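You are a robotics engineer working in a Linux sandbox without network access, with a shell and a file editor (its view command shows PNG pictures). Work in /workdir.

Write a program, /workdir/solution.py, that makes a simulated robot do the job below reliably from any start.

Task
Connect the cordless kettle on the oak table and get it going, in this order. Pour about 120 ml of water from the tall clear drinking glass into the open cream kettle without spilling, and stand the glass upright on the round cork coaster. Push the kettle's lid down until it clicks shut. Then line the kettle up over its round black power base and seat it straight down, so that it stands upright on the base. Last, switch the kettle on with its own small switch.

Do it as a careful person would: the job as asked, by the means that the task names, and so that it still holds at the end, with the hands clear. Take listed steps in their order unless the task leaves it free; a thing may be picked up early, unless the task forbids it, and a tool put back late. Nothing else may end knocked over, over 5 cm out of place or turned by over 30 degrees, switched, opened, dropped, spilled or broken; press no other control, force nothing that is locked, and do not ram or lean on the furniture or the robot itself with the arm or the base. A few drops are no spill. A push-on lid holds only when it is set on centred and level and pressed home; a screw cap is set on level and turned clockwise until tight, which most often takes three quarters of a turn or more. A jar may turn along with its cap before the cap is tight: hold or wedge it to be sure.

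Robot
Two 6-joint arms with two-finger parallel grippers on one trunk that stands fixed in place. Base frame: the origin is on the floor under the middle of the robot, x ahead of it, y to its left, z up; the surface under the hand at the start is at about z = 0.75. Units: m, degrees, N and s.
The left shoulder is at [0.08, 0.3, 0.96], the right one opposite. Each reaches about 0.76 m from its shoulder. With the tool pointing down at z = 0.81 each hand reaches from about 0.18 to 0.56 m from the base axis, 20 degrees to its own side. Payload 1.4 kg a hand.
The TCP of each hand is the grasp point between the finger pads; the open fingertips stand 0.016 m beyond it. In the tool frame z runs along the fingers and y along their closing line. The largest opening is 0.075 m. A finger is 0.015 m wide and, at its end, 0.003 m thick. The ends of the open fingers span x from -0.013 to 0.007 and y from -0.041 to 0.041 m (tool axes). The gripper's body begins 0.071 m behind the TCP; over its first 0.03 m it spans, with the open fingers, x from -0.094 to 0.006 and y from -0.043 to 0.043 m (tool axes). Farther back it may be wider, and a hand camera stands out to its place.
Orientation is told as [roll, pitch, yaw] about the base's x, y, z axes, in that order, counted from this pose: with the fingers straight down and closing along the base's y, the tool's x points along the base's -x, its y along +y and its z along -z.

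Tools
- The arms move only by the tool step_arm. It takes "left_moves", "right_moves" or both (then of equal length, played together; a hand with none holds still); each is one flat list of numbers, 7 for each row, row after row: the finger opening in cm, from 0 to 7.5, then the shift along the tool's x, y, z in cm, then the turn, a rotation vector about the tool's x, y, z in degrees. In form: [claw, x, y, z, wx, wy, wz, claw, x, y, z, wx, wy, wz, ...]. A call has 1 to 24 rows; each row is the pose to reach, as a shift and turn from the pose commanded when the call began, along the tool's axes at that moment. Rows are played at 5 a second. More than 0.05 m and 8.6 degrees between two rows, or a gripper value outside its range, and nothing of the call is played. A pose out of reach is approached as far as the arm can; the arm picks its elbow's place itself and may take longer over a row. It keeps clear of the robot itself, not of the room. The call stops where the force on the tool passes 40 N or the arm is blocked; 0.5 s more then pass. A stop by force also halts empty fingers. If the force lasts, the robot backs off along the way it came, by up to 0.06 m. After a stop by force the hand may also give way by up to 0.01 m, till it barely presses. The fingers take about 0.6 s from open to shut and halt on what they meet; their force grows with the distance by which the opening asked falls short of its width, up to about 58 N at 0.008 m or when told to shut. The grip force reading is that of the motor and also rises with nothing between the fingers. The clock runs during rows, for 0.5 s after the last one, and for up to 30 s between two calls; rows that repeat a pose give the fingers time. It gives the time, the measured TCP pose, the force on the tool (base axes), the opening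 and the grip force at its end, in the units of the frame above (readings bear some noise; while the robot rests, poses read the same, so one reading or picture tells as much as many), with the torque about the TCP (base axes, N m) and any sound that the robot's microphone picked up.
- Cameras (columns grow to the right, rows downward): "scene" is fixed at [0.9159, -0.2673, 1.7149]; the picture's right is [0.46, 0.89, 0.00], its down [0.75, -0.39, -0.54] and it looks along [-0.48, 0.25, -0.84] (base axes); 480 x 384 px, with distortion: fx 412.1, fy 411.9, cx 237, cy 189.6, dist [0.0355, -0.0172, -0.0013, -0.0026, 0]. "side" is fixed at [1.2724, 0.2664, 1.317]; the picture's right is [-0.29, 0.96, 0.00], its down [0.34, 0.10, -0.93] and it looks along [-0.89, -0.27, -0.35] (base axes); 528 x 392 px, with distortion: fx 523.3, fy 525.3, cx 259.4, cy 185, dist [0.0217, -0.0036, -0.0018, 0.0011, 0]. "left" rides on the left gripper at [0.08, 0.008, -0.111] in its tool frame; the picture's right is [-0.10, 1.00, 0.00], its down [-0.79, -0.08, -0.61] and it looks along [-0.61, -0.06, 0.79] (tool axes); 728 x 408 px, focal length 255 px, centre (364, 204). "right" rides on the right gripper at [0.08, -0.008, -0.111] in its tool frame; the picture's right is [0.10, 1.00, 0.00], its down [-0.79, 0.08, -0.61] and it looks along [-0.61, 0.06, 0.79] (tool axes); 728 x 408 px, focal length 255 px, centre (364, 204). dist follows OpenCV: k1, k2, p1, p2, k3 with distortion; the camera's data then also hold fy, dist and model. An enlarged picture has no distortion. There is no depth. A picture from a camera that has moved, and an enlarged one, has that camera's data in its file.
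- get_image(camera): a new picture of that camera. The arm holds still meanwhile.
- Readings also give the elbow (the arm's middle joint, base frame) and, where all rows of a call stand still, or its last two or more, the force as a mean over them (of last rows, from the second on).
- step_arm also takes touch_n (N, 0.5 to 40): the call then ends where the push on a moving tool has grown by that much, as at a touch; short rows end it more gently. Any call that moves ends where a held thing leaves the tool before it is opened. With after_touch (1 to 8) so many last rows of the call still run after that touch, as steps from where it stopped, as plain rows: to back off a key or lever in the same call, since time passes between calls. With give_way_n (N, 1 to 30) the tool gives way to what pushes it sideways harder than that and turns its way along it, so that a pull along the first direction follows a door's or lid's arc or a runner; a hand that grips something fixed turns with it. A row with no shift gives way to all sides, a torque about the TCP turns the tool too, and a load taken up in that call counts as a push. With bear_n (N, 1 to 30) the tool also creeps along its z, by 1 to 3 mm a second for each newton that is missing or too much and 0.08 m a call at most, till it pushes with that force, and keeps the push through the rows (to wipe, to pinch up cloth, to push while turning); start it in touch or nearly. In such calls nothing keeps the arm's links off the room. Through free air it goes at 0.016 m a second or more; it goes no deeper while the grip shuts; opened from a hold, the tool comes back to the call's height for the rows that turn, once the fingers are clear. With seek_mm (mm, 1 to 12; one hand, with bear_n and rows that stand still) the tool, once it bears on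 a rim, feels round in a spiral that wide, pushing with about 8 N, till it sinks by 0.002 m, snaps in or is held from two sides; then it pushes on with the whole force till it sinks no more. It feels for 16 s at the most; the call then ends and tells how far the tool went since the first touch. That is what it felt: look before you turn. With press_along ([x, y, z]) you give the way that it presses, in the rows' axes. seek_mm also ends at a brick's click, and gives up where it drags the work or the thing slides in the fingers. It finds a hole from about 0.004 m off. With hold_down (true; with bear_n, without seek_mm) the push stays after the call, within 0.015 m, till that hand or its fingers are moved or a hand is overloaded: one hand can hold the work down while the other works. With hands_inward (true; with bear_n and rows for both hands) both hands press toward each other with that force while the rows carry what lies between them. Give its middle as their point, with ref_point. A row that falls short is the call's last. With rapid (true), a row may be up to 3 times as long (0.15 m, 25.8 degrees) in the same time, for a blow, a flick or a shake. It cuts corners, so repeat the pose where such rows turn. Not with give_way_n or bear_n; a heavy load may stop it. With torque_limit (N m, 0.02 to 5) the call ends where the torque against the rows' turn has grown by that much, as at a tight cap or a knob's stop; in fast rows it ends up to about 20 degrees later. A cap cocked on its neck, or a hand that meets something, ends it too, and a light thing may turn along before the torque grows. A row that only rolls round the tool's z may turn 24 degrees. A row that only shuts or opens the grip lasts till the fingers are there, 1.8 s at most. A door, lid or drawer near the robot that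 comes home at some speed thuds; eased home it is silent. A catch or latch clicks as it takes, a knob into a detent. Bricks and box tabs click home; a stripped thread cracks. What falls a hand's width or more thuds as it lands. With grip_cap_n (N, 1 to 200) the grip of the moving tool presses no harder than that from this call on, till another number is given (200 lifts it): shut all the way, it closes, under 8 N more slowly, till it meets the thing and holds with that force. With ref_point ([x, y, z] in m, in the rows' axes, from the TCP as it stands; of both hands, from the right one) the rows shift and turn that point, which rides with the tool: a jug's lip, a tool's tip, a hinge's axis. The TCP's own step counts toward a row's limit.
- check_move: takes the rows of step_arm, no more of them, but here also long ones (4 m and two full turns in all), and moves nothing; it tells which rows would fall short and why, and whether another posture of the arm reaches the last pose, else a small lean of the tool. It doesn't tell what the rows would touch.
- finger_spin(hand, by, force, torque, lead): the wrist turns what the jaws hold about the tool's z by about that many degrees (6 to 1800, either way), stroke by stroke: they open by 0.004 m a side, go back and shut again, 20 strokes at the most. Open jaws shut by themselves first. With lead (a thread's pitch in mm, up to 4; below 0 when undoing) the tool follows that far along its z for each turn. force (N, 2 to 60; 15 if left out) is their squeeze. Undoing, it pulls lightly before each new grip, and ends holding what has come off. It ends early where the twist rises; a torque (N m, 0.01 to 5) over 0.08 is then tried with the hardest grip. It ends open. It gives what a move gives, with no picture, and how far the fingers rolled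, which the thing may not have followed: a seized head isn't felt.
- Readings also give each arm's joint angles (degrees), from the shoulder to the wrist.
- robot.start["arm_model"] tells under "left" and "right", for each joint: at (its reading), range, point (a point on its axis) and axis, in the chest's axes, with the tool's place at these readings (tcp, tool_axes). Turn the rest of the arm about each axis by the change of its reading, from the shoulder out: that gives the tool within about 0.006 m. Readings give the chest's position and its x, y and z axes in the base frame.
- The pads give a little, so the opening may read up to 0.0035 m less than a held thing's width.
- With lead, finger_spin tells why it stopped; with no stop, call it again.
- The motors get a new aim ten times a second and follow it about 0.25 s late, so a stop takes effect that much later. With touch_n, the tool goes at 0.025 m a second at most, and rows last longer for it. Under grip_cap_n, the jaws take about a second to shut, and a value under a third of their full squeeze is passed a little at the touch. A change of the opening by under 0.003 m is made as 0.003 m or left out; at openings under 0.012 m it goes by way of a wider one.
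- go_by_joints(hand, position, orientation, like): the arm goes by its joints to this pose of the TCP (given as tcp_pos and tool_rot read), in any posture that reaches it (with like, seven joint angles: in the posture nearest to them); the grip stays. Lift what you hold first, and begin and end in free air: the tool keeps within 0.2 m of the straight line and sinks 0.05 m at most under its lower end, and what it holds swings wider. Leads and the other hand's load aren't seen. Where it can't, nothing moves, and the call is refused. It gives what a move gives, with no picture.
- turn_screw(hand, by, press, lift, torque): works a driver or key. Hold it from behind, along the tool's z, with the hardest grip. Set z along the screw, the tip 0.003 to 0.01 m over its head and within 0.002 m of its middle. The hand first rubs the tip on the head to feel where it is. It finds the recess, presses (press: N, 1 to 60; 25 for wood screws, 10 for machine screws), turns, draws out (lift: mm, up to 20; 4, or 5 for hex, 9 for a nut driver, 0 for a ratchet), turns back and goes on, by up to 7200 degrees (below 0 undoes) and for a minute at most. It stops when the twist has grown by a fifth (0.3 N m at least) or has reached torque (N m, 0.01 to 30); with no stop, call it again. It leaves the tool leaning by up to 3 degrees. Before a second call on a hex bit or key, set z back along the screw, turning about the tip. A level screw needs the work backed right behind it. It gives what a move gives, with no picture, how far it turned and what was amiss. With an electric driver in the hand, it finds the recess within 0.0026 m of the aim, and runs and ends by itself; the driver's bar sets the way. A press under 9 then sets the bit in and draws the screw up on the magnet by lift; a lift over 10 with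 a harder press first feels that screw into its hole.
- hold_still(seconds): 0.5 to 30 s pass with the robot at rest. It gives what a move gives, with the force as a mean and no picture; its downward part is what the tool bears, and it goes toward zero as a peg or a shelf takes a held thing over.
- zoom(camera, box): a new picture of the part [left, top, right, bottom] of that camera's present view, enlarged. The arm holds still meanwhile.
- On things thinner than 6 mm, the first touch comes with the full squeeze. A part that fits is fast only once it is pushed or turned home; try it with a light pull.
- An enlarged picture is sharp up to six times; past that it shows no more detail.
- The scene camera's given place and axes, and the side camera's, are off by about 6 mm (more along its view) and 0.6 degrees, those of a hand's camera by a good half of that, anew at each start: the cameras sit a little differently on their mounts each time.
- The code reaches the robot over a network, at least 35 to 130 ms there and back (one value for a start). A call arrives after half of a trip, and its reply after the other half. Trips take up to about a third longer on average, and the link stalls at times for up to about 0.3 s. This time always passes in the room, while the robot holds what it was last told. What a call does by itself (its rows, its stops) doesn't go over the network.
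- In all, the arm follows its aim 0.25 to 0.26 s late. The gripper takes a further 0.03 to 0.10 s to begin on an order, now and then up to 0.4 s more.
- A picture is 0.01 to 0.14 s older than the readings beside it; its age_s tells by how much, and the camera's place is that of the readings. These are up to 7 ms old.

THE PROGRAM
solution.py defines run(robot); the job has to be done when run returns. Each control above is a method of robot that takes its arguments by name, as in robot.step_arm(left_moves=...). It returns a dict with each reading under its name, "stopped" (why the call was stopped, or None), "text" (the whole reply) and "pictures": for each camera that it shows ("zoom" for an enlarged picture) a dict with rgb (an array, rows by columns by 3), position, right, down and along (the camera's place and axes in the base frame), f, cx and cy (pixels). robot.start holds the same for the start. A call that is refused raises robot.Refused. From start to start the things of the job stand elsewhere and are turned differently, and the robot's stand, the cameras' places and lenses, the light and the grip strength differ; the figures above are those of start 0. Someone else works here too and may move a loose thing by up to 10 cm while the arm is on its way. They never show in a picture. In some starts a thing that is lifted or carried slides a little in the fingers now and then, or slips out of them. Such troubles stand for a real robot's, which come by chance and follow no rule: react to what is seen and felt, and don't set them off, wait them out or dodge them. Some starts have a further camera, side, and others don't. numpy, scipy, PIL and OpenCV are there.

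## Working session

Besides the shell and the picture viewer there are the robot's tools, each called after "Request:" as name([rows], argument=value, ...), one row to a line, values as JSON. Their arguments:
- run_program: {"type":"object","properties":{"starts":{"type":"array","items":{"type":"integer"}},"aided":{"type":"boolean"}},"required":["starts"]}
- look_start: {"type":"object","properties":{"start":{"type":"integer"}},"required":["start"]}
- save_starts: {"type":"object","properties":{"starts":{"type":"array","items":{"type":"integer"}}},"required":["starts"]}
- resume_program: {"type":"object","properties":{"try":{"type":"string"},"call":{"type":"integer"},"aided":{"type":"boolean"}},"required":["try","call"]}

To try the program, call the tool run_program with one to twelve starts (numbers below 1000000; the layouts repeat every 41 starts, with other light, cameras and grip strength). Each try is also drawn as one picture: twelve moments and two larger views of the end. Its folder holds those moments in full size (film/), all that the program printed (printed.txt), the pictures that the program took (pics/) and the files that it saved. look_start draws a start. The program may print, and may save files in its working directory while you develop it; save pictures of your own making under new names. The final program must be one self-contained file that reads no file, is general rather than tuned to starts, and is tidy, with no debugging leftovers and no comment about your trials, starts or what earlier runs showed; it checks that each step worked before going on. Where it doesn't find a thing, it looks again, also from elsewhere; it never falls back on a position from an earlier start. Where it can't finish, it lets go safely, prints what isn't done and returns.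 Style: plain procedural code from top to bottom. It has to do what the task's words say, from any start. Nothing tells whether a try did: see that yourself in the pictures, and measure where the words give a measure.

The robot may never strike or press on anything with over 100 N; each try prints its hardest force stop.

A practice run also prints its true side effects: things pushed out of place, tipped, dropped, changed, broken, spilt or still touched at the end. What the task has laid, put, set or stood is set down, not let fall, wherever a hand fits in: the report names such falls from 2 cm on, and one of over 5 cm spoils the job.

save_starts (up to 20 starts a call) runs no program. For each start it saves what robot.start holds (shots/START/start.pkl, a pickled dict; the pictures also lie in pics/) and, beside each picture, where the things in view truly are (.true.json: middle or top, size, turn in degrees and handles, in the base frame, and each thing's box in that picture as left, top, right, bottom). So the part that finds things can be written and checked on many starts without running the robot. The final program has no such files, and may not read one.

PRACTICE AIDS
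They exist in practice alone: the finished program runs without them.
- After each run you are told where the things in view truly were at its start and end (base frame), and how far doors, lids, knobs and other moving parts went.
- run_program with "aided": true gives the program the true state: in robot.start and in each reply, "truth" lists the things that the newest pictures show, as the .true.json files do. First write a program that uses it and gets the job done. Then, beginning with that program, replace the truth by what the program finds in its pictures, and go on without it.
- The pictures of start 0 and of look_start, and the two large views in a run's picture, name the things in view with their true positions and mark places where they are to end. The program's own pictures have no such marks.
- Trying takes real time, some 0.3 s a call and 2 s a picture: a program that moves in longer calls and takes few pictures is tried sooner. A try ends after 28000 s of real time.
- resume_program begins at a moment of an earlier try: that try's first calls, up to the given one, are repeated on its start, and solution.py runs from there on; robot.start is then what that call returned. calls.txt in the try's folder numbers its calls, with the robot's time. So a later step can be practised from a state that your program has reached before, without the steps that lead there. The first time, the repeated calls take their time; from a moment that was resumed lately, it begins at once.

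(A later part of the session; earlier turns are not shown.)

```bash
cd /workdir; cat src/p2*
```

```text
# ---------------------------------------------------------------- pictures

def make_view(camera, picture):
    T = at(*picture["position"])
    T[:3, :3] = Rotation.from_matrix(np.array([picture[k] for k in ("right", "down", "along")]).T).as_matrix()
    view = {"camera": camera, "rgb": np.asarray(picture["rgb"], np.float32), "given": T, "maps": {},
            "f": np.array([picture["f"], picture.get("fy", picture["f"])]), "dist": picture.get("dist"),
            "centre": np.array([picture["cx"], picture["cy"]]) - 0.5,
            "joints": {hand: read_joints(hand) for hand in HANDS}}
    if camera in HANDS:
        view["mount"] = inv(links(camera, read_joints(camera))[3]) @ T
    view["free"] = free_of_robot(view)
    return view


def camera_pose(view, x=None):
    x = now["x"] if x is None else x
    camera, errors = view["camera"], x[..., SLOT[view["camera"]]]
    if camera not in HANDS:
        return view["given"] @ pose_of(errors) @ pose_of(x[..., SLOT["shake"]])
    tool = stand(camera, x) @ links(camera, view["joints"][camera] + errors[..., :6])[3]
    return tool @ view["mount"] @ pose_of(errors[..., 12:]) @ pose_of(x[..., SLOT["shake"]])


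def to_pixels(view, points):
    """Pixels of points that are given in the camera's frame."""
    xy = points[..., :2] / np.maximum(points[..., 2:], 1e-3)
    if view["dist"] is not None:
        k1, k2, p1, p2, k3 = view["dist"]
        x, y = xy[..., 0], xy[..., 1]
        r2 = np.minimum(x * x + y * y, 1.5)
        k = 1 + r2 * (k1 + r2 * (k2 + r2 * k3))
        xy = np.stack([x * k + 2 * p1 * x * y + p2 * (r2 + 2 * x * x),
                       y * k + p1 * (r2 + 2 * y * y) + 2 * p2 * x * y], -1)
    return xy * view["f"] + view["centre"]


def project(view, points):
    return to_pixels(view, place(inv(camera_pose(view)), points))


def sample(image, uv):
    flat = np.clip(uv, -9, 9999).astype(np.float32).reshape(len(uv), -1, 2)
    chunks = [cv2.remap(image, flat[i:i + 30000], None, cv2.INTER_LINEAR) for i in range(0, len(flat), 30000)]
    return np.concatenate(chunks).reshape(uv.shape[:-1] + image.shape[2:])


def free_of_robot(view):
    """Marks the pixels of a new view that show neither arm and are not at its border."""
    free = np.zeros(view["rgb"].shape[:2], np.uint8)
    free[3:-3, 3:-3] = 1
    to_camera = inv(camera_pose(view))
    for hand in HANDS:
        centres, radii = arm_balls(hand, true_joints(hand))
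        centres = place(to_camera, centres)
        for centre, uv, radius in zip(centres, to_pixels(view, centres), radii):
            if centre[2] > 2 * radius + 0.02 and np.abs(uv).max() < 3000:
                cv2.circle(free, (int(uv[0]), int(uv[1])), int(view["f"][0] * radius / centre[2]) + 2, 0, -1)
        palm = np.vstack([PALM[:, :3], [(0.012, -0.03, -0.053), (0.012, 0.03, -0.053)]])
        for points in [finger_points(read_opening(hand), side) for side in (-1, 1)] + [palm]:
            points = place(to_camera @ tool_pose(hand), points)
            if points[:, 2].min() > 0.02:
                polygon = cv2.convexHull(to_pixels(view, points).astype(np.int32))
                cv2.fillConvexPoly(free, polygon, 0)
                cv2.polylines(free, [polygon], True, 0, 9)
    return free


def silhouette(corners, eye, step):
    """Points along the outline of a convex part as seen from the eye, and their outward normals."""
    middle = corners.mean(0)
    along = unit(middle - eye)
    across = unit(np.cross(along, [0.01, 0.02, 1]))
    rays = (corners - eye) @ np.array([across, np.cross(along, across), along]).T
    order = cv2.convexHull((rays[:, :2] / np.maximum(rays[:, 2:], 1e-3)).astype(np.float32), returnPoints=False)
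    loop = corners[np.r_[order.ravel(), order.ravel()[0]]]
    lengths = np.r_[0, np.cumsum(np.linalg.norm(np.diff(unit(loop - eye), axis=0), axis=1))]
    marks = np.arange(0.5 * step, lengths[-1] * np.linalg.norm(middle - eye), step) / np.linalg.norm(middle - eye)
    i = np.clip(np.searchsorted(lengths, marks) - 1, 0, len(loop) - 2)
    edges = loop[i + 1] - loop[i]
    points = loop[i] + edges * ((marks - lengths[i]) / (lengths[i + 1] - lengths[i] + 1e-12))[:, None]
    normals = unit(np.cross(edges, points - eye))
    return points, normals * np.sign(np.sum(normals * (points - middle), 1))[:, None]


def ray_entry(planes, eye, rays):
    """The share of each ray at which it enters a convex part; infinite where it misses."""
    slope = rays @ planes[:, :3].T
    share = -(planes[:, :3] @ eye + planes[:, 3]) / np.where(np.abs(slope) < 1e-12, 1e-12, slope)
    enter, leave = np.where(slope < 0, share, 0).max(1), np.where(slope >= 0, share, np.inf).min(1)
    return np.where(enter < leave, enter, np.inf)


def outline(name, T, eye, step=0.005):
    """The edges that a thing at T shows to the eye: points and normals in its frame, and shades."""
    own_eye = place(inv(T), eye[None])[0]
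    pieces = [silhouette(corners, own_eye, step) for corners, _, _ in now["parts"][name]]
    points, normals = np.vstack([p for p, _ in pieces]), np.vstack([n for _, n in pieces])
    shades = np.concatenate([np.full(len(p), shade) for (p, _), (_, _, shade) in zip(pieces, now["parts"][name])])
    beside = place(T, points + 0.0012 * normals)
    black = (shades == DARK) | (shades == MARK)
    seen = np.ones(len(points), bool)
    for other, U in [(name, T)] + [(other, pose(other)) for other in now["known"] - {name}]:
        local = place(inv(U), np.vstack([eye, beside]))
        for _, planes, shade in now["parts"][other]:
            if shade < CLEAR or (shade == CLEAR and other != name):
                entry = ray_entry(planes, local[0], local[1:] - local[0])
                seen &= (entry > 0.985) & ~(black & (shade == DARK) & np.isfinite(entry))
    seen &= (shades != CLEAR) | (points[:, 2] < 0.169)
    seen &= (shades != WHITE) | (points[:, 2] > 0.024)
    if name == "kettle":
        seen &= ~((shades == CREAM) & (points[:, 2] > 0.178)) & ~((shades == MARK) & (points[:, 0] < -0.045))
    return points[seen], normals[seen], shades[seen]


def finger_outline():
    """The edges of the wide open fingertips as their own camera sees them."""
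    corners = FINGER_EDGE + [0, WIDEST / 2, 0]
    shares = np.linspace(0.1, 0.9, 6)[:, None, None]
    points = (corners[:-1] + shares * np.diff(corners, axis=0)).reshape(-1, 3)
    normals = unit(np.cross(np.tile(np.diff(corners, axis=0), (6, 1)), points - CAMERA_SPOT))
    mirror = [1, -1, 1]
    return np.vstack([points, points * mirror]), np.vstack([normals, normals * mirror]), np.full(2 * len(points), GREY)


def picture_maps(view, blur):
    """Maps of brightness gradient, of edge direction and of how well each shade fits the colour.

    In an overexposed picture dark things look grey, and light things vanish where it is all white.
    """
    if blur not in view["maps"]:
        logs = np.log(view["rgb"] + 20)
        light, warmth = logs.mean(-1), logs[..., 0] - logs[..., 2]
        smooth = cv2.GaussianBlur(np.dstack([light, 1.5 * warmth, 2.5 * (logs[..., 1] - light)]), (0, 0), blur)
        gx, gy = [cv2.Sobel(smooth, cv2.CV_32F, *order) * (blur / 3) for order in ((1, 0), (0, 1))]
        xx, yy, xy = [cv2.GaussianBlur((a * b).sum(-1), (0, 0), blur) for a, b in ((gx, gx), (gy, gy), (gx, gy))]
        bright = np.clip((light - 4.3) / 0.3, 0, 1)
        glare = np.mean(view["rgb"].max(-1) > 253)
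        white = cv2.erode(np.uint8(view["rgb"].min(-1) > 248), np.ones((7, 7)))
        fits = np.dstack([(4.95 + 0.7 * glare - light) / 0.35, np.minimum(bright, (0.55 - warmth) / 0.15),
                          np.minimum(bright, (warmth - 0.22) / 0.15), np.minimum(bright, (0.33 - warmth) / 0.15)])
        fits = cv2.dilate(cv2.GaussianBlur(np.clip(fits, 0, 1), (0, 0), 0.7), np.ones((2 * int(blur) + 1,) * 2))
        view["maps"][blur] = (np.dstack([gx[..., 0], gy[..., 0], xx - yy, 2 * xy]),
                              np.dstack([xx + yy, view["free"], white]), np.uint8(255 * fits))
    return view["maps"][blur]


def edge_scores(view, uv, normals, shades, blur):
    """How well each outline point lies on an edge of its kind (up to 1), and whether it is in view."""
    first, second, fits = picture_maps(view, blur)
    normals = normals.astype(np.float32)
    g, (energy, free, white) = sample(first, uv), np.moveaxis(sample(second, uv), -1, 0)
    nx, ny = normals[..., 0], normals[..., 1]
    lined_up = (g[..., 2] * (nx * nx - ny * ny) + g[..., 3] * (2 * nx * ny)) / (energy + 0.03 ** 2)
    lined_up = lined_up * np.where(lined_up > 0, (1 + lined_up) / 2, np.float32(0.4))
    shades = np.where(shades == MARK, DARK, shades)
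    free = free * (1 - white * ~np.isin(shades, (DARK, GREY)))
    rise = np.tanh((g[..., 0] * nx + g[..., 1] * ny) / 0.3) * np.maximum(lined_up, 0.2)
    fit = sample(fits, uv - 2 * normals)[..., np.arange(len(shades)), np.minimum(shades, WHITE)]
    fit = np.where(shades >= CLEAR, 1, fit / np.float32(255))
    return (fit * np.where(np.isin(shades, (DARK, GREY)), rise, lined_up) - 0.4 * (1 - fit)) * free, free


def in_camera(view, name, x):
    if name == "fingers":
        return inv(view["mount"] @ pose_of(x[..., SLOT[view["camera"]]][..., 12:]))
    return inv(camera_pose(view, x)) @ pose_of(x[..., SLOT[name]])


def trace(view, name):
    """Pixels, normals and shades of a thing's outline in a view, and how the pixels follow the estimate."""
    points, normals, shades = finger_outline() if name == "fingers" else outline(
        name, pose(name), camera_pose(view)[:3, 3])
    T = in_camera(view, name, now["x"] + np.vstack([np.zeros(SIZE), 1e-5 * np.eye(SIZE)]))
    spots = place(T, points)
    uv = to_pixels(view, spots)
    near = (spots[0, :, 2] > 0.03) & ((uv[0] > -25) & (uv[0] < np.array(view["free"].shape[::-1]) + 25)).all(1)
    normals = normals @ T[0, :3, :3].T
    return (uv[0, near], unit(normals[near, :2]), shades[near],
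            np.moveaxis((uv[1:, near] - uv[0, near]) / 1e-5, 0, -1), view["f"][0] / spots[0, near, 2])


def search_nearby(view, name):
    """Move the estimate, within its uncertainty, to where a thing's outline best lies on edges."""
    uv, normals, shades, J, _ = [a[::2] for a in trace(view, name)]
    root = np.linalg.cholesky(now["P"] + 1e-14 * np.eye(SIZE))
    _, sizes, ways = np.linalg.svd((J @ root).reshape(-1, SIZE) / np.sqrt(len(uv)), full_matrices=False)
    ways, sizes = root @ ways[sizes > 0.8].T, sizes[sizes > 0.8]
    if len(sizes) == 0:
        return
    moves = (J @ ways).reshape(-1, len(sizes)).astype(np.float32)
    random = np.random.default_rng(0)
    tries = random.normal(size=(int(np.clip(5 * np.prod(1 + sizes / 1.5), 200, 12000)), len(sizes))) * 1.2
    tries[0] = 0
    for blur, scatter in ((2.5, 3.0), (2.5, 2.0), (1.2, 1.2), (1.2, 0.7), (1.2, 0)):
        shifted = uv.astype(np.float32) + (tries.astype(np.float32) @ moves.T).reshape(len(tries), -1, 2)
        scores = np.concatenate([edge_scores(view, part, normals, shades, blur)[0].sum(1)
                                 for part in np.array_split(shifted, len(tries) // 1000 + 1)])
        best = tries[np.argsort(0.3 * np.sum(tries ** 2, 1) - scores)[:25]]
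        steps = random.normal(size=(25, 30, len(sizes))) * np.minimum(scatter / sizes, 0.5)
        tries = np.vstack([best, (best[:, None] + steps).reshape(-1, len(sizes))])
    now["x"] = now["x"] + ways @ tries[0]


def nearest_edges(view, uv, normals, shades, reach):
    """For each outline point, the distance along its normal to the best edge; NaN without one."""
    offsets = np.arange(-reach - 1.5, reach + 1.6, 0.5)
    sideways = np.array([-1.5, 0, 1.5])[:, None] * normals[:, None, None, ::-1] * [1, -1]
    spots = uv[:, None, None] + offsets[:, None, None] * normals[:, None, None] + sideways
    colours = sample(cv2.GaussianBlur(view["rgb"], (0, 0), 0.7), spots).mean(2)
    steps = colours[:, 3:-1] - colours[:, 1:-3]
    rise = steps.mean(-1)
    change = np.linalg.norm(steps, axis=-1) / 1.7 + 1.5 * np.linalg.norm(steps - rise[..., None], axis=-1)
    dark = np.isin(shades, (DARK, MARK, GREY))[:, None]
    edge = np.where(dark, rise, change)
    strength = np.where(dark, rise * 60 / (colours.mean(-1)[:, :-4] + 20), change)
    peak = (edge[:, 1:-1] >= edge[:, :-2]) & (edge[:, 1:-1] >= edge[:, 2:]) & (strength[:, 1:-1] > 3)
    merit = peak * np.minimum(strength, 20 + 0.1 * strength)[:, 1:-1] * np.exp(-(offsets[3:-3] / reach) ** 2)
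    rows, best = np.arange(len(uv)), merit.argmax(1)
    a, b, c = [edge[rows, best + i] for i in range(3)]
    found = offsets[3:-3][best] + 0.5 * np.clip(0.5 * (a - c) / np.minimum(a - 2 * b + c, -1e-6), -0.5, 0.5)
    return np.where((merit[rows, best] > 0) & (sample(view["free"], uv[:, None])[:, 0] > 0), found, np.nan)


def fit_outline(view, name, prior):
    """Fit the estimate to the edges near a thing's outline; gives the covariance that goes with it."""
    covariance = now["P"]
    for reach in (5, 3, 3):
        uv, normals, shades, J, scale = trace(view, name)
        if len(uv) < 10:
            break
        sigma = np.hypot(0.4, scale * np.choose(shades, [0.4, 0.5, 0.6, 10, 1, 0.7, 0.7, 0.2]) / 1000)
        gap = nearest_edges(view, uv, normals, shades, reach)
        good = np.isfinite(gap)
        H = np.sum(J * normals[..., None], 1)[good] / sigma[good, None]
        gap = gap[good] / sigma[good]
        step = np.zeros(SIZE)
        for _ in range(6):
            weights = 1 / (1 + ((gap - H @ step) / (0.5 * reach)) ** 2) ** 2 / 9
            covariance = np.linalg.solve(np.eye(SIZE) + now["P"] @ (H.T * weights) @ H, now["P"])
            step = prior - now["x"] + covariance @ (H.T @ (weights * (gap - H @ (prior - now["x"]))))
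        now["x"] = now["x"] + step
    return (covariance + covariance.T) / 2


LEAST_SUPPORT = {"kettle": 0.4, "base": 0.45, "coaster": 0.3, "glass": 0.25, "bowl": 0.3, "fingers": 0.42}
SURE, FOUND = 0.08, 0.15


def outline_scores(view, name):
    """The edge scores and the shades of those points of a thing's outline that are in view."""
    uv, normals, shades, _, _ = trace(view, name)
    if len(uv) < 25:
        return np.zeros(0), np.zeros(0)
    scores, free = edge_scores(view, uv[None], normals, shades, 1.2)
    return scores[0, free[0] > 0], shades[free[0] > 0]


def support(view, name):
    """By how much a thing's outline lies on edges better than is needed; 0 if too little of it is in view."""
    scores, shades = outline_scores(view, name)
    if len(scores) < (60 if name == "kettle" else 25):
        return 0.0
    on_rim = scores[shades == RIM]
    return min(scores.mean(), on_rim.mean() if len(on_rim) > 12 else 1) - LEAST_SUPPORT[name]


def take_in(view, name):
    """Update the estimate from a thing's outline in a view, if it is there. Gives its support."""
    if now["shaken"] is not view:
        forget("shake", 0, spread(0.0012, 0.2) if view["camera"] in HANDS else spread(0.0003, 0.02))
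        now["shaken"] = view
    if len(trace(view, name)[0]) < 25:
        return 0.0
    prior = now["x"]
    search_nearby(view, name)
    covariance = fit_outline(view, name, prior)
    merit = support(view, name)
    now["x"], now["P"] = (now["x"], covariance) if merit > 0 else (prior, now["P"])
    # The side camera looks across other things on the table, so what it does not see counts for little.
    return max(merit, -0.05) if view["camera"] == "side" else merit


def has_room(name, poses):
    """Whether a thing could stand at each of these poses: the glass and the coaster cannot be inside the others."""
    others = now["known"] & {"kettle", "base"} if name in ("glass", "coaster") else []
    return np.all([from_thing(other, pose(other), poses[:, :3, 3] + [0, 0, 0.015]) > 0.018 for other in others], 0)


def place_scores(view, name, x, y, yaw, blur):
    """Summed edge scores, and the count of points in view, of a thing standing at each of these near places."""
    camera = camera_pose(view)
    middle = np.argmin(np.hypot(x - x.mean(), y - y.mean()))
    facing = np.arctan2(camera[1, 3] - y, camera[0, 3] - x)
    poses = resting(name, x, y, yaw if name == "kettle" else facing)
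    points, normals, shades = outline(name, poses[middle], camera[:3, 3], 0.01 if name == "kettle" else 0.007)
    if len(points) < 5:
        return 0 * x, 0 * x
    T = inv(camera) @ poses
    uv = to_pixels(view, place(T, points).astype(np.float32))
    scores, free = edge_scores(view, uv, unit((normals @ T[middle, :3, :3].T)[:, :2]), shades, blur)
    return scores.sum(1), free.sum(1)


def best_place(views, name, x, y, yaw, blur):
    scores, counts = np.sum([place_scores(view, name, x, y, yaw, blur) for view in views], 0)
    scores = np.where(has_room(name, at(x, y, TABLE)), scores / (counts + 10 + 10 * len(views)), -1)
    return scores.max(), x[scores.argmax()], y[scores.argmax()], yaw


def search_table(views, name, low, high):
    """The pose between two corners of the table at which a thing best fits all the views."""
    step, tile, turn = (0.008, 0.16, 15 * DEG) if name == "kettle" else (0.004, 0.072, 2 * np.pi)
    corners = grid(np.arange(low[0], high[0], tile), np.arange(low[1], high[1], tile), np.arange(0, 6.2, turn))
    rough = [best_place(views, name, *grid(x + np.arange(0, tile, step), y + np.arange(0, tile, step)), yaw,
                        1.2 if name == "glass" else 2.5) for x, y, yaw in zip(*corners)]
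    near = np.linspace(-step, step, 9)
    _, x, y, yaw = max(best_place(views, name, *grid(x + near, y + near), yaw + more, 1.2)
                       for _, x, y, yaw in sorted(rough)[-6:]
                       for more in (np.arange(-2, 3) * turn / 4 if name == "kettle" else [0]))
    return at(x, y, TABLE) @ rot(2, yaw)


def find(name, views, low, high):
    """Search the views for a thing, and keep the place that most of them bear out; tells whether there is one."""
    before, known = snapshot(), name in now["known"]
    groups = [[view for view in views if view["camera"] == camera] for camera in ("scene", "side", *HANDS)]
    groups = [[]] * known + [group for group in groups if group] + [views]
    tried, best = [], (FOUND, before)
    for group in groups:
        restore(before)
        T = search_table(group, name, low, high) if group else pose(name)
        if name != "kettle":
            T = at(*T[:3, 3]) @ rot(2, yaw_of(pose(name)))
        if any(unlike(T, other) < 0.02 for other in tried):
            continue
        stands_at(name, T, 0.012, 5)
        rest = [view for view in views if not any(view is other for other in group)]
        merits = [take_in(view, name) for view in group + rest]
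        if not has_room(name, pose(name)[None]):
            continue
        if min(merits) >= 0:
            tried.append(pose(name))
        best = max(best, (sum(merits), snapshot()), key=lambda entry: entry[0])
        if min(merits) >= 0 and sum(merit > SURE for merit in merits) >= np.clip(len(views) - 1, 2, 4):
            break
    restore(best[1])
    if best[0] == FOUND and not known:
        now["known"].discard(name)
    return best[0] > FOUND


def ring_pixels(view, radius, heights, level):
    """Pixels and outward normals of rings in the glass, and how far each normal points up the glass."""
    G = pose("glass")
    ring = rings((radius, 0), count=72)
    ring[:, 2] = -level * ring[:, :2] @ G[2, :2] / G[2, 2]
    uv = project(view, place(G @ at(z=heights), ring))
    normals = unit((np.roll(uv, 1, 1) - np.roll(uv, -1, 1))[..., ::-1] * [1, -1])
    normals *= np.sign(np.sum(normals * (uv - uv.mean(1, keepdims=True)), -1, keepdims=True))
    return uv, normals, np.sum(normals * unit(uv[-1] - uv[0]), -1)


def mean_in_view(scores, free, weights):
    return np.sum(scores * free * weights, 1) / np.maximum(np.sum(free * weights, 1), 0.5 * weights.sum(1))


def clearest(heights, scores):
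    """The height at which the scores peak, and by how much they pass those at any other."""
    near = np.abs(heights - heights[scores.argmax()]) < 0.006
    peak = near * np.maximum(scores - 0.7 * scores.max(), 0) + 1e-9
    return np.average(heights, weights=peak), scores.max() - np.max(scores[~near], initial=0.1)


def rim_between_fingers(view, lowest, highest):
    """The height at which the holding hand's camera shows the glass's rim, and how clearly.

    The rim is a thin dark line with the same colour on both sides, unlike the edges of things behind the glass.
    """
    heights = np.arange(lowest, highest, 0.0005)
    uv, normals, up = ring_pixels(view, 0.029, heights, False)
    logs = cv2.GaussianBlur(np.log(view["rgb"] + 20), (0, 0), 0.6)
    scores = []
    for aside in np.arange(-3, 4, 1.5):
        inside, on, outside = [sample(logs, uv + [aside, 0] + k * normals) for k in (-2, 0, 2)]
        darker = np.maximum(np.minimum(inside.mean(-1), outside.mean(-1)) - on.mean(-1), 0)
        alike = np.abs(inside - outside).max(-1) < 0.06
        scores.append(np.average(alike * np.tanh(darker / 0.02), 1, np.maximum(-up, 0)))
    return clearest(heights, np.max(scores, 0))


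def water_level(view, lowest, highest):
    """The height of the water over the glass's foot, taken from the rim if that shows, and how clear it is.

    The surface shows as a disc that is greener and darker than what lies beyond its far and near edges.
    """
    if take_in(view, "glass") <= 0:
        return 0.0, -1.0
    heights = GLASS_HEIGHT + np.arange(-0.012, 0.012, 0.00025)
    uv, normals, up = ring_pixels(view, 0.029, heights, False)
    rim, rim_clear = clearest(heights, mean_in_view(*edge_scores(view, uv, normals, np.full(72, RIM), 1.2), up ** 2))
    heights = np.arange(lowest, highest, 0.00025)
    uv, normals, up = ring_pixels(view, BORE - 0.0003, heights, True)
    logs = cv2.GaussianBlur(np.log(view["rgb"] + 20), (0, 0), 0.8)
    steps = np.mean([sample(logs, uv + k * normals) - sample(logs, uv - k * normals) for k in (1.5, 2.5)], 0)
    scores = 0.7 * np.tanh((steps[..., 0] - steps[..., 1]) / 0.02) + 0.3 * np.tanh(steps.mean(-1) / 0.06)
    arcs = [mean_in_view(scores, sample(view["free"], uv), np.maximum(side * up, 0)) for side in (-1, 1)]
    water, clear = clearest(heights, np.minimum(*arcs))
    if rim_clear > 0.12 + 20 * abs(rim - GLASS_HEIGHT):
        return water - rim + GLASS_HEIGHT, clear
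    return water, 0.6 * clear
```

```bash
cd /workdir; cat src/p3* src/p4*
```

```text
# ---------------------------------------------------------------- clearance

BULK = {"glass": (GLASS_RADIUS, GLASS_HEIGHT), "coaster": (0.05, COASTER_HEIGHT),
        "base": (0.091, BASE_RIM), "bowl": (0.046, 0.095)}
CENTRE = {"glass": (0, 0, 0.06), "kettle": (0.01, 0, 0.09)}
SHELL = {"glass": rings(*[(GLASS_RADIUS, z) for z in np.linspace(0, GLASS_HEIGHT, 7)], count=8),
         "kettle": np.vstack([rings((0.079, 0), (0.076, 0.06), (0.069, 0.12), (0.061, 0.196), count=14),
                              HANDLE_PATH + [HANDLE_RADIUS, 0, 0], [(-0.076, 0, 0.19)],
                              place(SWITCH, np.array([(0.014, -0.012, 0), (0.014, 0.012, 0)]))])}


def from_cylinder(points, radius, low, high):
    out = np.hypot(points[..., 0], points[..., 1]) - radius
    over = np.maximum(low - points[..., 2], points[..., 2] - high)
    return np.hypot(np.maximum(out, 0), np.maximum(over, 0)) + np.minimum(np.maximum(out, over), 0)


def from_segment(points, a, b):
    a, b = np.array(a), np.array(b)
    share = np.clip((points - a) @ (b - a) / np.sum((b - a) ** 2), 0, 1)
    return np.linalg.norm(points - a - share[..., None] * (b - a), axis=-1)


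def from_thing(name, T, points):
    points = place(inv(T), points)
    if name != "kettle":
        return from_cylinder(points, BULK[name][0], 0, BULK[name][1])
    on_lid = place(inv(lid_pose(now["lid"])), points)
    gaps = [from_cylinder(points, np.interp(points[..., 2], [0.03, 0.196], [0.078, 0.06]), 0, KETTLE_HEIGHT),
            from_segment(points, (-0.05, 0, 0.183), (-0.064, 0, 0.188)) - 0.012,
            from_segment(points, SWITCH[:3, 3] * [0.6, 0.6, 1], SWITCH[:3, 3]) - 0.013,
            np.maximum(from_cylinder(on_lid, 0.0585, 0.192, 0.204), -0.042 - on_lid[..., 0]),
            from_cylinder(on_lid + [0.011, 0, 0], 0.013, 0.2, 0.226)]
    bends = HANDLE_PATH[[0, 2, 4, 5, 7, 9]]
    return np.min(gaps + [from_segment(points, a, b) - HANDLE_RADIUS for a, b in zip(bends, bends[1:])], 0)


def from_arm(hand, q, points):
    _, elbow, wrist, tool = [stand(hand) @ T for T in links(hand, q)]
    hub, palm, camera = place(tool, np.array([(-0.0442, 0, -0.1664), (-0.0442, 0, -0.07), (0.087, 0, -0.119)]))
    shoulder, elbow, wrist, tool = [T[:3, 3] for T in (arm_root(hand), elbow, wrist, tool)]
    limbs = [(shoulder, elbow, 0.055), (elbow, wrist, 0.05), (wrist, hub, 0.06),
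             (hub, palm, 0.07), (palm, tool, 0.05), (palm, camera, 0.03)]
    return np.min([from_segment(points, a, b) - radius for a, b, radius in limbs], 0)


def from_room(hand, points):
    """Distance from the trunk, the wall with its plugs, the table's crowded ends and the other arm."""
    x, y, z = np.moveaxis(points, -1, 0)
    wall, other = now["wall"], other_hand(hand)
    return np.min([np.maximum(x - 0.166, z - 0.857), np.hypot(x - 0.01, y) - 0.045,
                   from_cylinder(np.stack([x - 0.06, np.abs(y) - 0.3, z], -1), 0.064, 0.8, 0.995),
                   wall - y, from_segment(points, (0.3, wall - 0.015, 0.89), (0.8, wall - 0.015, 0.89)) - 0.03,
                   np.max([y + 0.49, z - 0.97, 0.27 - x], 0), np.max([0.7 - x, z - 0.9, 0.05 - y], 0),
                   from_arm(other, true_joints(other), points)], 0)


def other_hand(hand):
    return "left" if hand == "right" else "right"


def margin(hand, q, opening, touching=None, grip=None, weight=0.0):
    """The least room that an arm has at true joint angles, to things and to its joints' ends.

    The fingers may touch the thing named. With a grip, the tool's pose on it, that thing rides along.
    """
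    tool = tool_at(hand, q)
    centres, radii = arm_balls(hand, q)
    fingers = place(tool, np.vstack([finger_points(opening, side) for side in (-1, 1)]))
    points = np.concatenate([centres[..., 2:, :], fingers], -2)
    radii = np.r_[radii[2:], np.zeros(fingers.shape[-2])]
    gaps = [points[..., 2] - TABLE - radii]
    if grip is not None:
        points = np.concatenate([points, place(tool @ inv(grip), SHELL[touching])], -2)
        radii = np.r_[radii, np.zeros(len(SHELL[touching]))]
    gaps.append(from_room(hand, points) - radii)
    for name in now["known"]:
        if name != touching:
            gaps.append(from_thing(name, pose(name), points) - radii)
        elif grip is None:
            gaps.append(from_thing(name, pose(name), points[..., radii > 0, :]) - radii[radii > 0])
    turns = joint_room(q - joint_zeros(hand))
    if weight:
        turns = np.minimum(turns, joint_room(q - joint_zeros(hand) - weight * sag_of(hand, q, touching, grip)))
    for shunned in now["shunned"][hand]:
        turns = np.minimum(turns, np.linalg.norm(q - shunned, axis=-1) - 12 * DEG)
    return np.minimum(np.concatenate(gaps, -1).min(-1), 0.008 + 0.2 * turns)


def sag_of(hand, q, name, grip):
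    return sag_per_newton(hand, q, place(inv(grip), np.array([CENTRE[name]]))[0])


def sinkage(hand, poses, name, grip, weight):
    """How far the tool trails its aim when it carries a thing at these poses."""
    q = joints_for(hand, poses @ grip)
    lag = tool_at(hand, q - weight * sag_of(hand, q, name, grip)) - tool_at(hand, q)
    return np.linalg.norm(lag[..., :3, 3], axis=-1)


def room_at(hand, poses, *how):
    return margin(hand, joints_for(hand, poses), *how)


def supposing(name, T, plan, *arguments):
    """What a plan gives if a thing stood at T."""
    kept, now["x"] = now["x"], now["x"].copy()
    now["x"][SLOT[name]] = six_of(T)
    result = plan(*arguments)
    now["x"] = kept
    return result


def rate(hand, paths, *how):
    """A merit for each path of tool poses, which grows with its room; -1 where it is too tight."""
    room = np.concatenate([room_at(hand, part, *how) for part in np.array_split(paths, len(paths) // 100 + 1)])
    merit = np.minimum(room.min(1), 0.015) + 0.2 * np.minimum(room, 0.04).mean(1)
    return np.where(room.min(1) > 0.003, merit, -1)


# ---------------------------------------------------------------- moving

FINGERS_DOWN = np.diag([-1.0, 1.0, -1.0])


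def call(name, **arguments):
    reply = getattr(now["robot"], name)(**arguments)
    if "left_tcp_pos" in reply:
        now["reply"] = reply
    now["clicks"] += sum("heard" in words and "click" in words for words in reply["text"].splitlines())
    return reply


def read_pose(hand):
    T = at(*now["reply"][hand + "_tcp_pos"])
    T[:3, :3] = Rotation.from_euler("xyz", now["reply"][hand + "_tool_rot"], True).as_matrix() @ FINGERS_DOWN
    return T


def play(hand, aims):
    """Send commanded poses as the rows of one call."""
    first = now["aim"][hand]
    rows = [np.r_[100 * now["opening"][hand], 100 * (inv(first) @ T)[:3, 3], turn_between(first, T) / DEG]
            for T in aims]
    reply = call("step_arm", **{hand + "_moves": np.concatenate(rows).tolist()})
    now["aim"][hand] = aims[-1]
    if reply["stopped"]:
        now["aim"][hand], now["trim"][hand] = read_pose(hand), np.zeros(6)
        take_up_aim(hand)
        raise RuntimeError(f"the {hand} arm stopped: {reply['stopped']}")
    return "would meet" not in reply["text"]


def set_opening(hand, opening):
    now["opening"][hand] = opening
    play(hand, [now["aim"][hand]])


def drive(hand, path, step=0.04, angle=8 * DEG, sag=0.0):
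    """Take an arm through true joint angles, easing in and out and aiming off by its trim and sag."""
    path = np.atleast_2d(path)
    now["wanted"][hand] = path[-1]
    path = np.vstack([solve_arm(hand, now["aim"][hand]), path - joint_zeros(hand) + now["trim"][hand] - sag])
    fine = np.linspace(0, len(path) - 1, 20 * len(path))
    path = np.array([np.interp(fine, np.arange(len(path)), column) for column in path.T]).T
    poses = links(hand, path)[3]
    steps = inv(poses[:-1]) @ poses[1:]
    rows = np.r_[0, np.cumsum(np.maximum(np.linalg.norm(steps[:, :3, 3], axis=1) / step,
                                         Rotation.from_matrix(steps[:, :3, :3]).magnitude() / angle))]
    calls = int(rows[-1] / 22) + 1
    count = int(rows[-1] / calls) + 3
    speeds = np.minimum(np.minimum(np.arange(count) + 1, count - np.arange(count)), 3)
    for done in range(calls):
        marks = (done + np.cumsum(speeds) / speeds.sum()) * rows[-1] / calls
        free = play(hand, links(hand, np.array([np.interp(marks, rows, column) for column in path.T]).T)[3])
    if not free and np.linalg.norm(tool_at(hand, now["wanted"][hand]) - tool_pose(hand), axis=0)[3] > 0.02:
        now["shunned"][hand].append(now["wanted"][hand])
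        take_up_aim(hand)
        raise RuntimeError(f"the {hand} arm comes too near to the robot")


def move(hand, goal, step=0.02):
    """Take the empty hand along a straight line."""
    drive(hand, joints_for(hand, line(tool_pose(hand), goal)), step, 6 * DEG)


def learn_trim(hand):
    """From now on aim off by what the last move has fallen short; gives that shortfall at the TCP."""
    lacking = now["wanted"][hand] - true_joints(hand)
    now["trim"][hand] = now["trim"][hand] + np.clip(lacking, -2.5 * DEG, 2.5 * DEG)
    return np.linalg.norm(tool_at(hand, now["wanted"][hand])[:3, 3] - tool_pose(hand)[:3, 3])


def take_up_aim(hand):
    """Make sure that the pose which the robot holds as commanded is the one that is noted here."""
    T, q, held = read_pose(hand), read_joints(hand), now["held"]
    if holds(hand) and still_held():
        T = links(hand, np.clip(q - held["weight"] * sag_of(hand, q, held["name"], held["grip"]), LOWEST, HIGHEST))[3]
    turns = Rotation.from_matrix(T[:3, :3] @ FINGERS_DOWN).as_euler("xyz", True)
    call("go_by_joints", hand=hand, position=T[:3, 3].tolist(), orientation=turns.tolist(),
         like=list(now["reply"][hand + "_joint angles"]))
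    now["aim"][hand] = T


def route(hand, nodes):
    """The cheapest way by straight joint moves from the first node to the second; tight spots cost dearly."""
    opening = max(now["opening"][hand], read_opening(hand))
    room = margin(hand, nodes, opening)
    least = min(0.015, room[:2].min() - 0.003)
    nodes = nodes[room >= least]
    a, b = np.triu_indices(len(nodes), 1)
    shares = np.linspace(0, 1, 18)[:, None]
    between = nodes[a, None] + shares * (nodes[b] - nodes[a])[:, None]
    room = np.concatenate([margin(hand, part, opening) for part in np.array_split(between, len(a) // 100 + 1)])
    lengths = np.linalg.norm((nodes[b] - nodes[a]) * [1, 1, 1, 0.5, 0.5, 0.3], axis=1)
    costs = np.zeros((len(nodes), len(nodes)))
    costs[a, b] = (room.min(1) >= least) * (0.1 + lengths * (1 + np.mean((0.04 / np.maximum(room, 0.008)) ** 2, 1)))
    next_node = dijkstra(costs, directed=False, indices=1, return_predecessors=True)[1]
    order = [0]
    while order[-1] > 1 or len(order) == 1:
        order.append(next_node[order[-1]])
    return nodes[order[1:]] if order[-1] == 1 else None


def travel(hand, goal, opening, toward=None):
    """Take the empty hand to a pose by a free way. On the way toward a thing, it stops short to look at that."""
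    for _ in range(2):
        present, wanted = [margin(hand, true_joints(hand), width) for width in (read_opening(hand), opening)]
        if present < 0.002 or wanted < min(0.01, present - 0.002):
            back_off(hand, opening)
    now["opening"][hand], now["trim"][hand] = opening, np.zeros(6)
    ends = np.array([tool_pose(hand), goal])
    nearby = [at(z=up) @ ends @ at(z=-back) for up, back in ((0, 0), (0.06, 0), (0, 0.06), (0.08, 0.06), (0.16, 0.04))]
    poses = np.concatenate(nearby + [survey_poses(hand)])
    x, y, z, heading, down = np.random.default_rng(0).uniform(
        (0.2, -0.1, 1.0, -1.6, 0.2), (0.55, 0.42, 1.25, 0.8, 1.2), (30, 5)).T
    aloft = at(x, y * HANDS[hand], z) @ pointing(heading * HANDS[hand], down)
    for nodes in (poses, np.concatenate([poses, aloft])):
        way = route(hand, joints_for(hand, nodes))
        if way is not None:
            break
    else:
        raise RuntimeError(f"the {hand} arm finds no free way")
    for start, q in zip([true_joints(hand), *way], way):
        leg = np.linspace(start, q, 30)
        near = np.linalg.norm(tool_at(hand, leg)[:, :3, 3] - goal[:3, 3], axis=1) < 0.11
        if toward and near.any():
            drive(hand, leg[near.argmax()])
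            look_again(hand, toward)
            toward = None
        drive(hand, q)
    if np.linalg.norm(read_pose(hand)[:3, 3] - now["aim"][hand][:3, 3]) > 0.02:
        take_up_aim(hand)
        drive(hand, way[-1])


def back_off(hand, opening):
    """Draw the hand some centimetres away from what it is at, to where its fingers can take this opening."""
    T = tool_pose(hand)
    level = unit(T[:3, 2] * [1, 1, 0])
    ways = [-T[:3, 2], -level, (0, 0, 1), unit([0, 0, 1] - level), unit([0, 0, 2.5] - level)]
    poses = at(*np.moveaxis(np.array(ways)[:, None] * np.linspace(0.012, 0.06, 5)[:, None], -1, 0)) @ T
    room = room_at(hand, poses, read_opening(hand))
    merit = 4 * np.minimum(room, 0.012).mean(1) + np.minimum(room[:, -1], 0.02)
    move(hand, poses[np.argmax(merit + np.minimum(room_at(hand, poses[:, -1], opening), 0.03)), -1])


def survey_poses(hand):
    """Poses above all things from which a hand's camera overlooks its side of the table."""
    spots = {"left": [(0.25, 0.29, 1.085, -20, 60), (0.22, 0.17, 1.09, -10, 56)],
             "right": [(0.25, -0.29, 1.085, 20, 60), (0.25, -0.41, 1.06, 26, 50)]}
    return np.array([at(x, y, z) @ pointing(heading * DEG, down * DEG) for x, y, z, heading, down in spots[hand]])


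def rise(hand):
    """Lift a hand straight up from where it starts, tipping it no more than its wrist needs."""
    T = tool_pose(hand)
    for height in (T[2, 3] + 0.07, 1.02):
        poses = at(*T[:2, 3], height) @ pointing(0, np.arange(90, 50, -3) * DEG)
        move(hand, poses[np.argmax(joint_room(joints_for(hand, poses)) > 0)], 0.04)
    take_up_aim(hand)
    drive(hand, joints_for(hand, survey_poses(hand)[0]))


# ---------------------------------------------------------------- looking

# The parts of the table in which the things are searched, as two corners each.
AREAS = {"kettle": ((0.3, -0.22), (0.72, 0.4)), "base": ((0.27, 0.08), (0.72, 0.5)),
         "coaster": ((0.33, -0.46), (0.8, 0.0)), "bowl": ((0.25, -0.5), (0.65, -0.15)),
         "glass": ((0.22, -0.45), (0.78, 0.03))}
WORK = ["kettle", "base", "coaster", "glass"]
MIDDLE = {"kettle": (0.13, 0.22), "base": (0.01, 0.16), "coaster": (0.0, 0.13), "glass": (0.09, 0.14)}


def see_fingers(view):
    """Correct a hand camera's mount by where it shows its own wide open fingers."""
    take_in(dict(view, free=np.ones_like(view["free"]), maps={}), "fingers")
    view["free"] = free_of_robot(view)


def look(camera, around=None, radius=None):
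    """A new view from a camera: all that it sees, or enlarged around a point."""
    if around is None:
        view = make_view(camera, call("get_image", camera=camera)["pictures"][camera])
        if read_opening(camera) > WIDEST - 0.001:
            see_fingers(view)
        return view
    whole = dict(now["whole"][camera], joints={hand: read_joints(hand) for hand in HANDS})
    spot = place(inv(camera_pose(whole)), np.array([around]))[0]
    size = np.array(whole["rgb"].shape[1::-1])
    half = np.minimum(size * np.maximum(radius * whole["f"][0] / np.linalg.norm(spot) / size[1], 1 / 12), size / 2)
    middle = np.clip(to_pixels(whole, spot), half, size - half)
    box = np.r_[middle - half, middle + half].round().astype(int).tolist()
    return make_view(camera, call("zoom", camera=camera, box=box)["pictures"]["zoom"])


def fixed_cameras():
    return [camera for camera in ("scene", "side") if camera in now["whole"]]


def look_at(name, cameras, more=0.0):
    height, radius = MIDDLE[name]
    return [look(camera, (pose(name) @ at(z=height))[:3, 3], radius + more) for camera in cameras]


def survey(names, needed):
    """Find these things from above the table, with a second try from other places."""
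    for spot in range(2):
        for hand in HANDS:
            if not holds(hand):
                travel(hand, survey_poses(hand)[spot], WIDEST)
        views = [look(hand) for hand in HANDS] + [look("right", (0.47, -0.2, 0.82), 0.2)]
        for camera in fixed_cameras():
            views += [look(camera, (0.5, -0.22, 0.82), 0.25), look(camera, (0.5, 0.15, 0.87), 0.3)]
        near = {name: pose(name)[:2, 3] + [[-0.14], [0.14]] for name in now["known"] if spot == 0}
        names = [name for name in names if not find(name, views, *near.get(name, AREAS[name]))]
        if not names:
            break
    if set(names) & set(needed):
        raise RuntimeError("not found: " + ", ".join(names))


def know_all():
    missing = [name for name in AREAS if name not in now["known"]]
    if set(missing) & set(WORK):
        survey(missing, WORK)
        now["wall"] = max(now["wall"], pose("base")[1, 3] + 0.165)


def convincing(merits):
    """Whether two views are sure of a thing, or one is and the others do not outweigh it."""
    return sum(merit > SURE for merit in merits) > 1 or min(max(merits), sum(merits)) > SURE


def observe(name, views):
    """Update a standing thing from new views, and from more if need be; gives how far it has gone."""
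    before, views = pose(name), list(views)
    loosen(name, spread([0.0015, 0.0015, 0], [0, 0, name == "kettle"]))
    kept = snapshot()
    merits = [take_in(view, name) for view in views]
    for camera in list(HANDS) + fixed_cameras():
        if not convincing(merits) and all(view["camera"] != camera for view in views):
            views += look_at(name, [camera], 0.1)
            merits.append(take_in(views[-1], name))
    if convincing(merits) and unlike(before, pose(name)) > 0.015:
        # The thing has moved, so its old place must not be used to correct the cameras.
        T = pose(name)
        restore(kept)
        stands_at(name, T, 0.012, 5)
        merits = [take_in(view, name) for view in views]
    if not convincing(merits):
        restore(kept)
        faintly_there = min(merits) > -0.06 and max(merits) > 0
        if not find(name, views, before[:2, 3] - 0.13, before[:2, 3] + 0.13) and not faintly_there:
            raise RuntimeError(f"the {name} is not where it was")
    return unlike(before, pose(name))


def watch(hand, name, T, other_poses):
    """Bring the idle hand's camera to see a thing at T, out of the way of the other hand at the given poses."""
    target = (T @ at(z=MIDDLE[name][0]))[:3, 3]
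    x, y, z, dip = grid([0.2, 0.26, 0.32, 0.42], HANDS[hand] * np.array([-0.04, 0.03, 0.1, 0.17, 0.25]),
                        [0.98, 1.04, 1.1, 1.17], np.array([12, 18]) * DEG)
    eyes = np.c_[x, y, z][:, None]
    down = np.arctan2(z - target[2], np.hypot(target[0] - x, target[1] - y))
    poses = at(x, y, z) @ pointing(np.arctan2(target[1] - y, target[0] - x), down + dip) @ at(*-CAMERA_SPOT)
    rays = eyes + np.linspace(0.05, 0.7, 12)[:, None] * (target - eyes)
    centres, radii = arm_balls(hand, joints_for(hand, poses))
    centres, radii = np.concatenate([centres, poses[:, None, :3, 3]], 1), np.r_[radii, 0.05]
    other = other_hand(hand)
    busy = joints_for(other, np.asarray(other_poses))
    room = np.min([room_at(hand, poses, WIDEST)] + [(from_arm(other, q, centres) - radii).min(1) / 2 for q in busy], 0)
    gaps = [from_thing(thing, pose(thing), rays) for thing in {"kettle", "bowl"} & now["known"]]
    sight = np.min(gaps + [from_arm(other, busy[-1], rays)], (0, 2))
    distance = np.linalg.norm(target - eyes[:, 0], axis=1)
    merit = np.minimum(sight, 0.04) - 0.03 * np.abs(down - 38 * DEG) - 0.05 * distance
    travel(hand, poses[np.argmax(merit - 5 * np.maximum(0.025 - room, 0))], WIDEST)


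# ---------------------------------------------------------------- holding

def holds(hand):
    return now["held"] is not None and now["held"]["hand"] == hand


def look_again(hand, name):
    if observe(name, [look(hand)]) > 0.025:
        raise RuntimeError(f"the {name} has been moved")


def reach(hand, name, ways, opening):
    """Bring the tool to the last of some poses on a thing, looking at the thing from each of them."""
    travel(hand, pose(name) @ ways[0], opening, name)
    now["way_out"][hand] = inv(ways[-1]) @ ways[0]
    for way in list(ways[1:]) + [ways[-1]]:
        look_again(hand, name)
        learn_trim(hand)
        move(hand, pose(name) @ way, 0.015)


def grasp(hand, name, opening, width):
    """Shut the fingers and check by their gap that they hold the thing."""
    set_opening(hand, 0.0)
    now["held"] = {"hand": hand, "name": name, "grip": inv(pose(name)) @ tool_pose(hand), "home": pose(name),
                   "opening": opening, "width": width, "weight": 0.0}
    if not still_held():
        raise RuntimeError(f"the fingers have missed the {name}")


def still_held():
    return abs(read_opening(now["held"]["hand"]) - now["held"]["width"]) < 0.006


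def follow(slide=0.001, degrees=0.5):
    """Tie the held thing to its hand in the estimate; it may have slid and turned that much between the pads."""
    hand, name, grip = [now["held"][key] for key in ("hand", "name", "grip")]
    nudges = 1e-5 * np.vstack([np.zeros(SIZE + 6), np.eye(SIZE + 6)])
    x = now["x"] + nudges[:, :SIZE]
    tools = stand(hand, x) @ links(hand, read_joints(hand) + x[:, SLOT[hand]][:, :6])[3]
    sixes = np.array([six_of(T) for T in tools @ pose_of(nudges[:, SIZE:]) @ inv(grip)])
    J = wrap(sixes[1:] - sixes[0]).T / 1e-5
    A = np.eye(SIZE)
    A[SLOT[name]] = J[:, :SIZE]
    slip = J[:, SIZE:] * spread([slide, 0.3 * slide, slide], [0.4 * degrees, degrees, 0.4 * degrees])
    now["x"] = now["x"].copy()
    now["x"][SLOT[name]] = sixes[0]
    now["P"] = A @ now["P"] @ A.T + 1e-12 * np.eye(SIZE)
    now["P"][SLOT[name], SLOT[name]] += slip @ slip.T


def observe_held(views):
    """Update from new views how the held thing lies in the hand."""
    held = now["held"]
    kept = snapshot()
    for drop, slide, degrees in ((0, 0.004, 3), (0.005, 0.012, 8), (0.035, 0.012, 8)):
        loosen(held["hand"], np.r_[np.full(6, 0.2 * DEG), np.zeros(12)])
        follow(slide, degrees)
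        now["x"][SLOT[held["name"]]][2] -= drop
        merits = [take_in(view, held["name"]) for view in views]
        if convincing(merits):
            held["grip"] = inv(pose(held["name"])) @ tool_pose(held["hand"])
            return
        restore(kept)
    raise RuntimeError(f"the {held['name']} is not seen in the hand")


def carry(poses, weights=None, step=0.03, angle=6 * DEG):
    """Take the held thing through some poses, aiming off for the weight that the arm bears at each."""
    held = now["held"]
    hand = held["hand"]
    weights = np.broadcast_to(held["weight"] if weights is None else weights, len(poses))
    q = joints_for(hand, np.asarray(poses) @ held["grip"])
    held["weight"] = weights[-1]
    drive(hand, q, step, angle, sag_of(hand, q, held["name"], held["grip"]) * weights[:, None])
    if not still_held():
        raise RuntimeError(f"the {held['name']} has slipped from the fingers")
    follow()


def upright(T):
    return at(*T[:3, 3]) @ rot(2, yaw_of(T))


def lift(height, weight):
    """Raise the held thing to an upright pose, taking up its weight bit by bit."""
    T = pose(now["held"]["name"])
    poses = np.concatenate([[T], line(T, at(z=height) @ upright(T), height / 8.5)])
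    carry(poses, weight * np.minimum(np.linspace(0.2, 1.5, len(poses)), 1), 0.012, 2.5 * DEG)


def carry_paths(start, goal):
    """Ways from one upright pose to another, straight or bowed, turning early or late, and their costs."""
    dx, dy, up, late = [a[:, None] for a in grid([0, -0.06, 0.06], [0, -0.06, 0.06], [0, 0.05, 0.12], [1, 0.5, 2])]
    t = np.linspace(0, 1, 15)[1:]
    bow, (x, y, z), shift = 4 * t * (1 - t), start[:3, 3], (goal - start)[:3, 3]
    climb = 1 - (1 - t) ** 4 if shift[2] > 0 else t ** 2
    spots = at(x + t * shift[0] + bow * dx, y + t * shift[1] + bow * dy, z + climb * shift[2] + bow * up)
    turns = rot(2, yaw_of(start) + wrap(yaw_of(goal) - yaw_of(start)) * t ** late)
    return spots @ turns, (0.02 * np.hypot(dx, dy) + 0.15 * up + 0.0003 * (late != 1))[:, 0]


def way_to(goal):
    """The best way for the held thing to an upright pose."""
    held = now["held"]
    paths, costs = carry_paths(upright(pose(held["name"])), goal)
    merits = rate(held["hand"], paths @ held["grip"], held["width"], held["name"], held["grip"], held["weight"])
    if merits.max() < 0:
        raise RuntimeError(f"there is no free way for the {held['name']}")
    return paths[np.argmax(merits - costs)]


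def set_down(goal):
    """Lower the held thing straight onto its place, until that bears all its weight."""
    held = now["held"]
    weights = held["weight"] * np.r_[np.ones(5), np.linspace(0.8, 0, 5)]
    for _ in range(6):
        height = pose(held["name"])[2, 3] - goal[2, 3]
        carry(at(z=height * np.r_[np.linspace(0.8, 0, 5), np.zeros(5)]) @ goal, weights, 0.007, 2 * DEG)
        sunk = goal[2, 3] - pose(held["name"])[2, 3]
        if sunk < 0.008:
            break
        # The arm has sagged on, so the thing is still in the air: it sits higher in the fingers than was thought.
        held["grip"] = at(z=-sunk) @ held["grip"]
        follow()


def leave(hand, T):
    now["way_out"][hand] = None
    move(hand, T)


def draw_back(hand):
    if now["way_out"][hand] is not None:
        leave(hand, tool_pose(hand) @ now["way_out"][hand])


def let_go():
    """Ease the arm, open the fingers and draw them back the way they came."""
    held = now["held"]
    hand = held["hand"]
    follow()
    now["held"], now["trim"][hand] = None, np.zeros(6)
    stands_at(held["name"], pose(held["name"]), 0.006, 4)
    drive(hand, true_joints(hand))
    set_opening(hand, held["opening"])
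    draw_back(hand)
```

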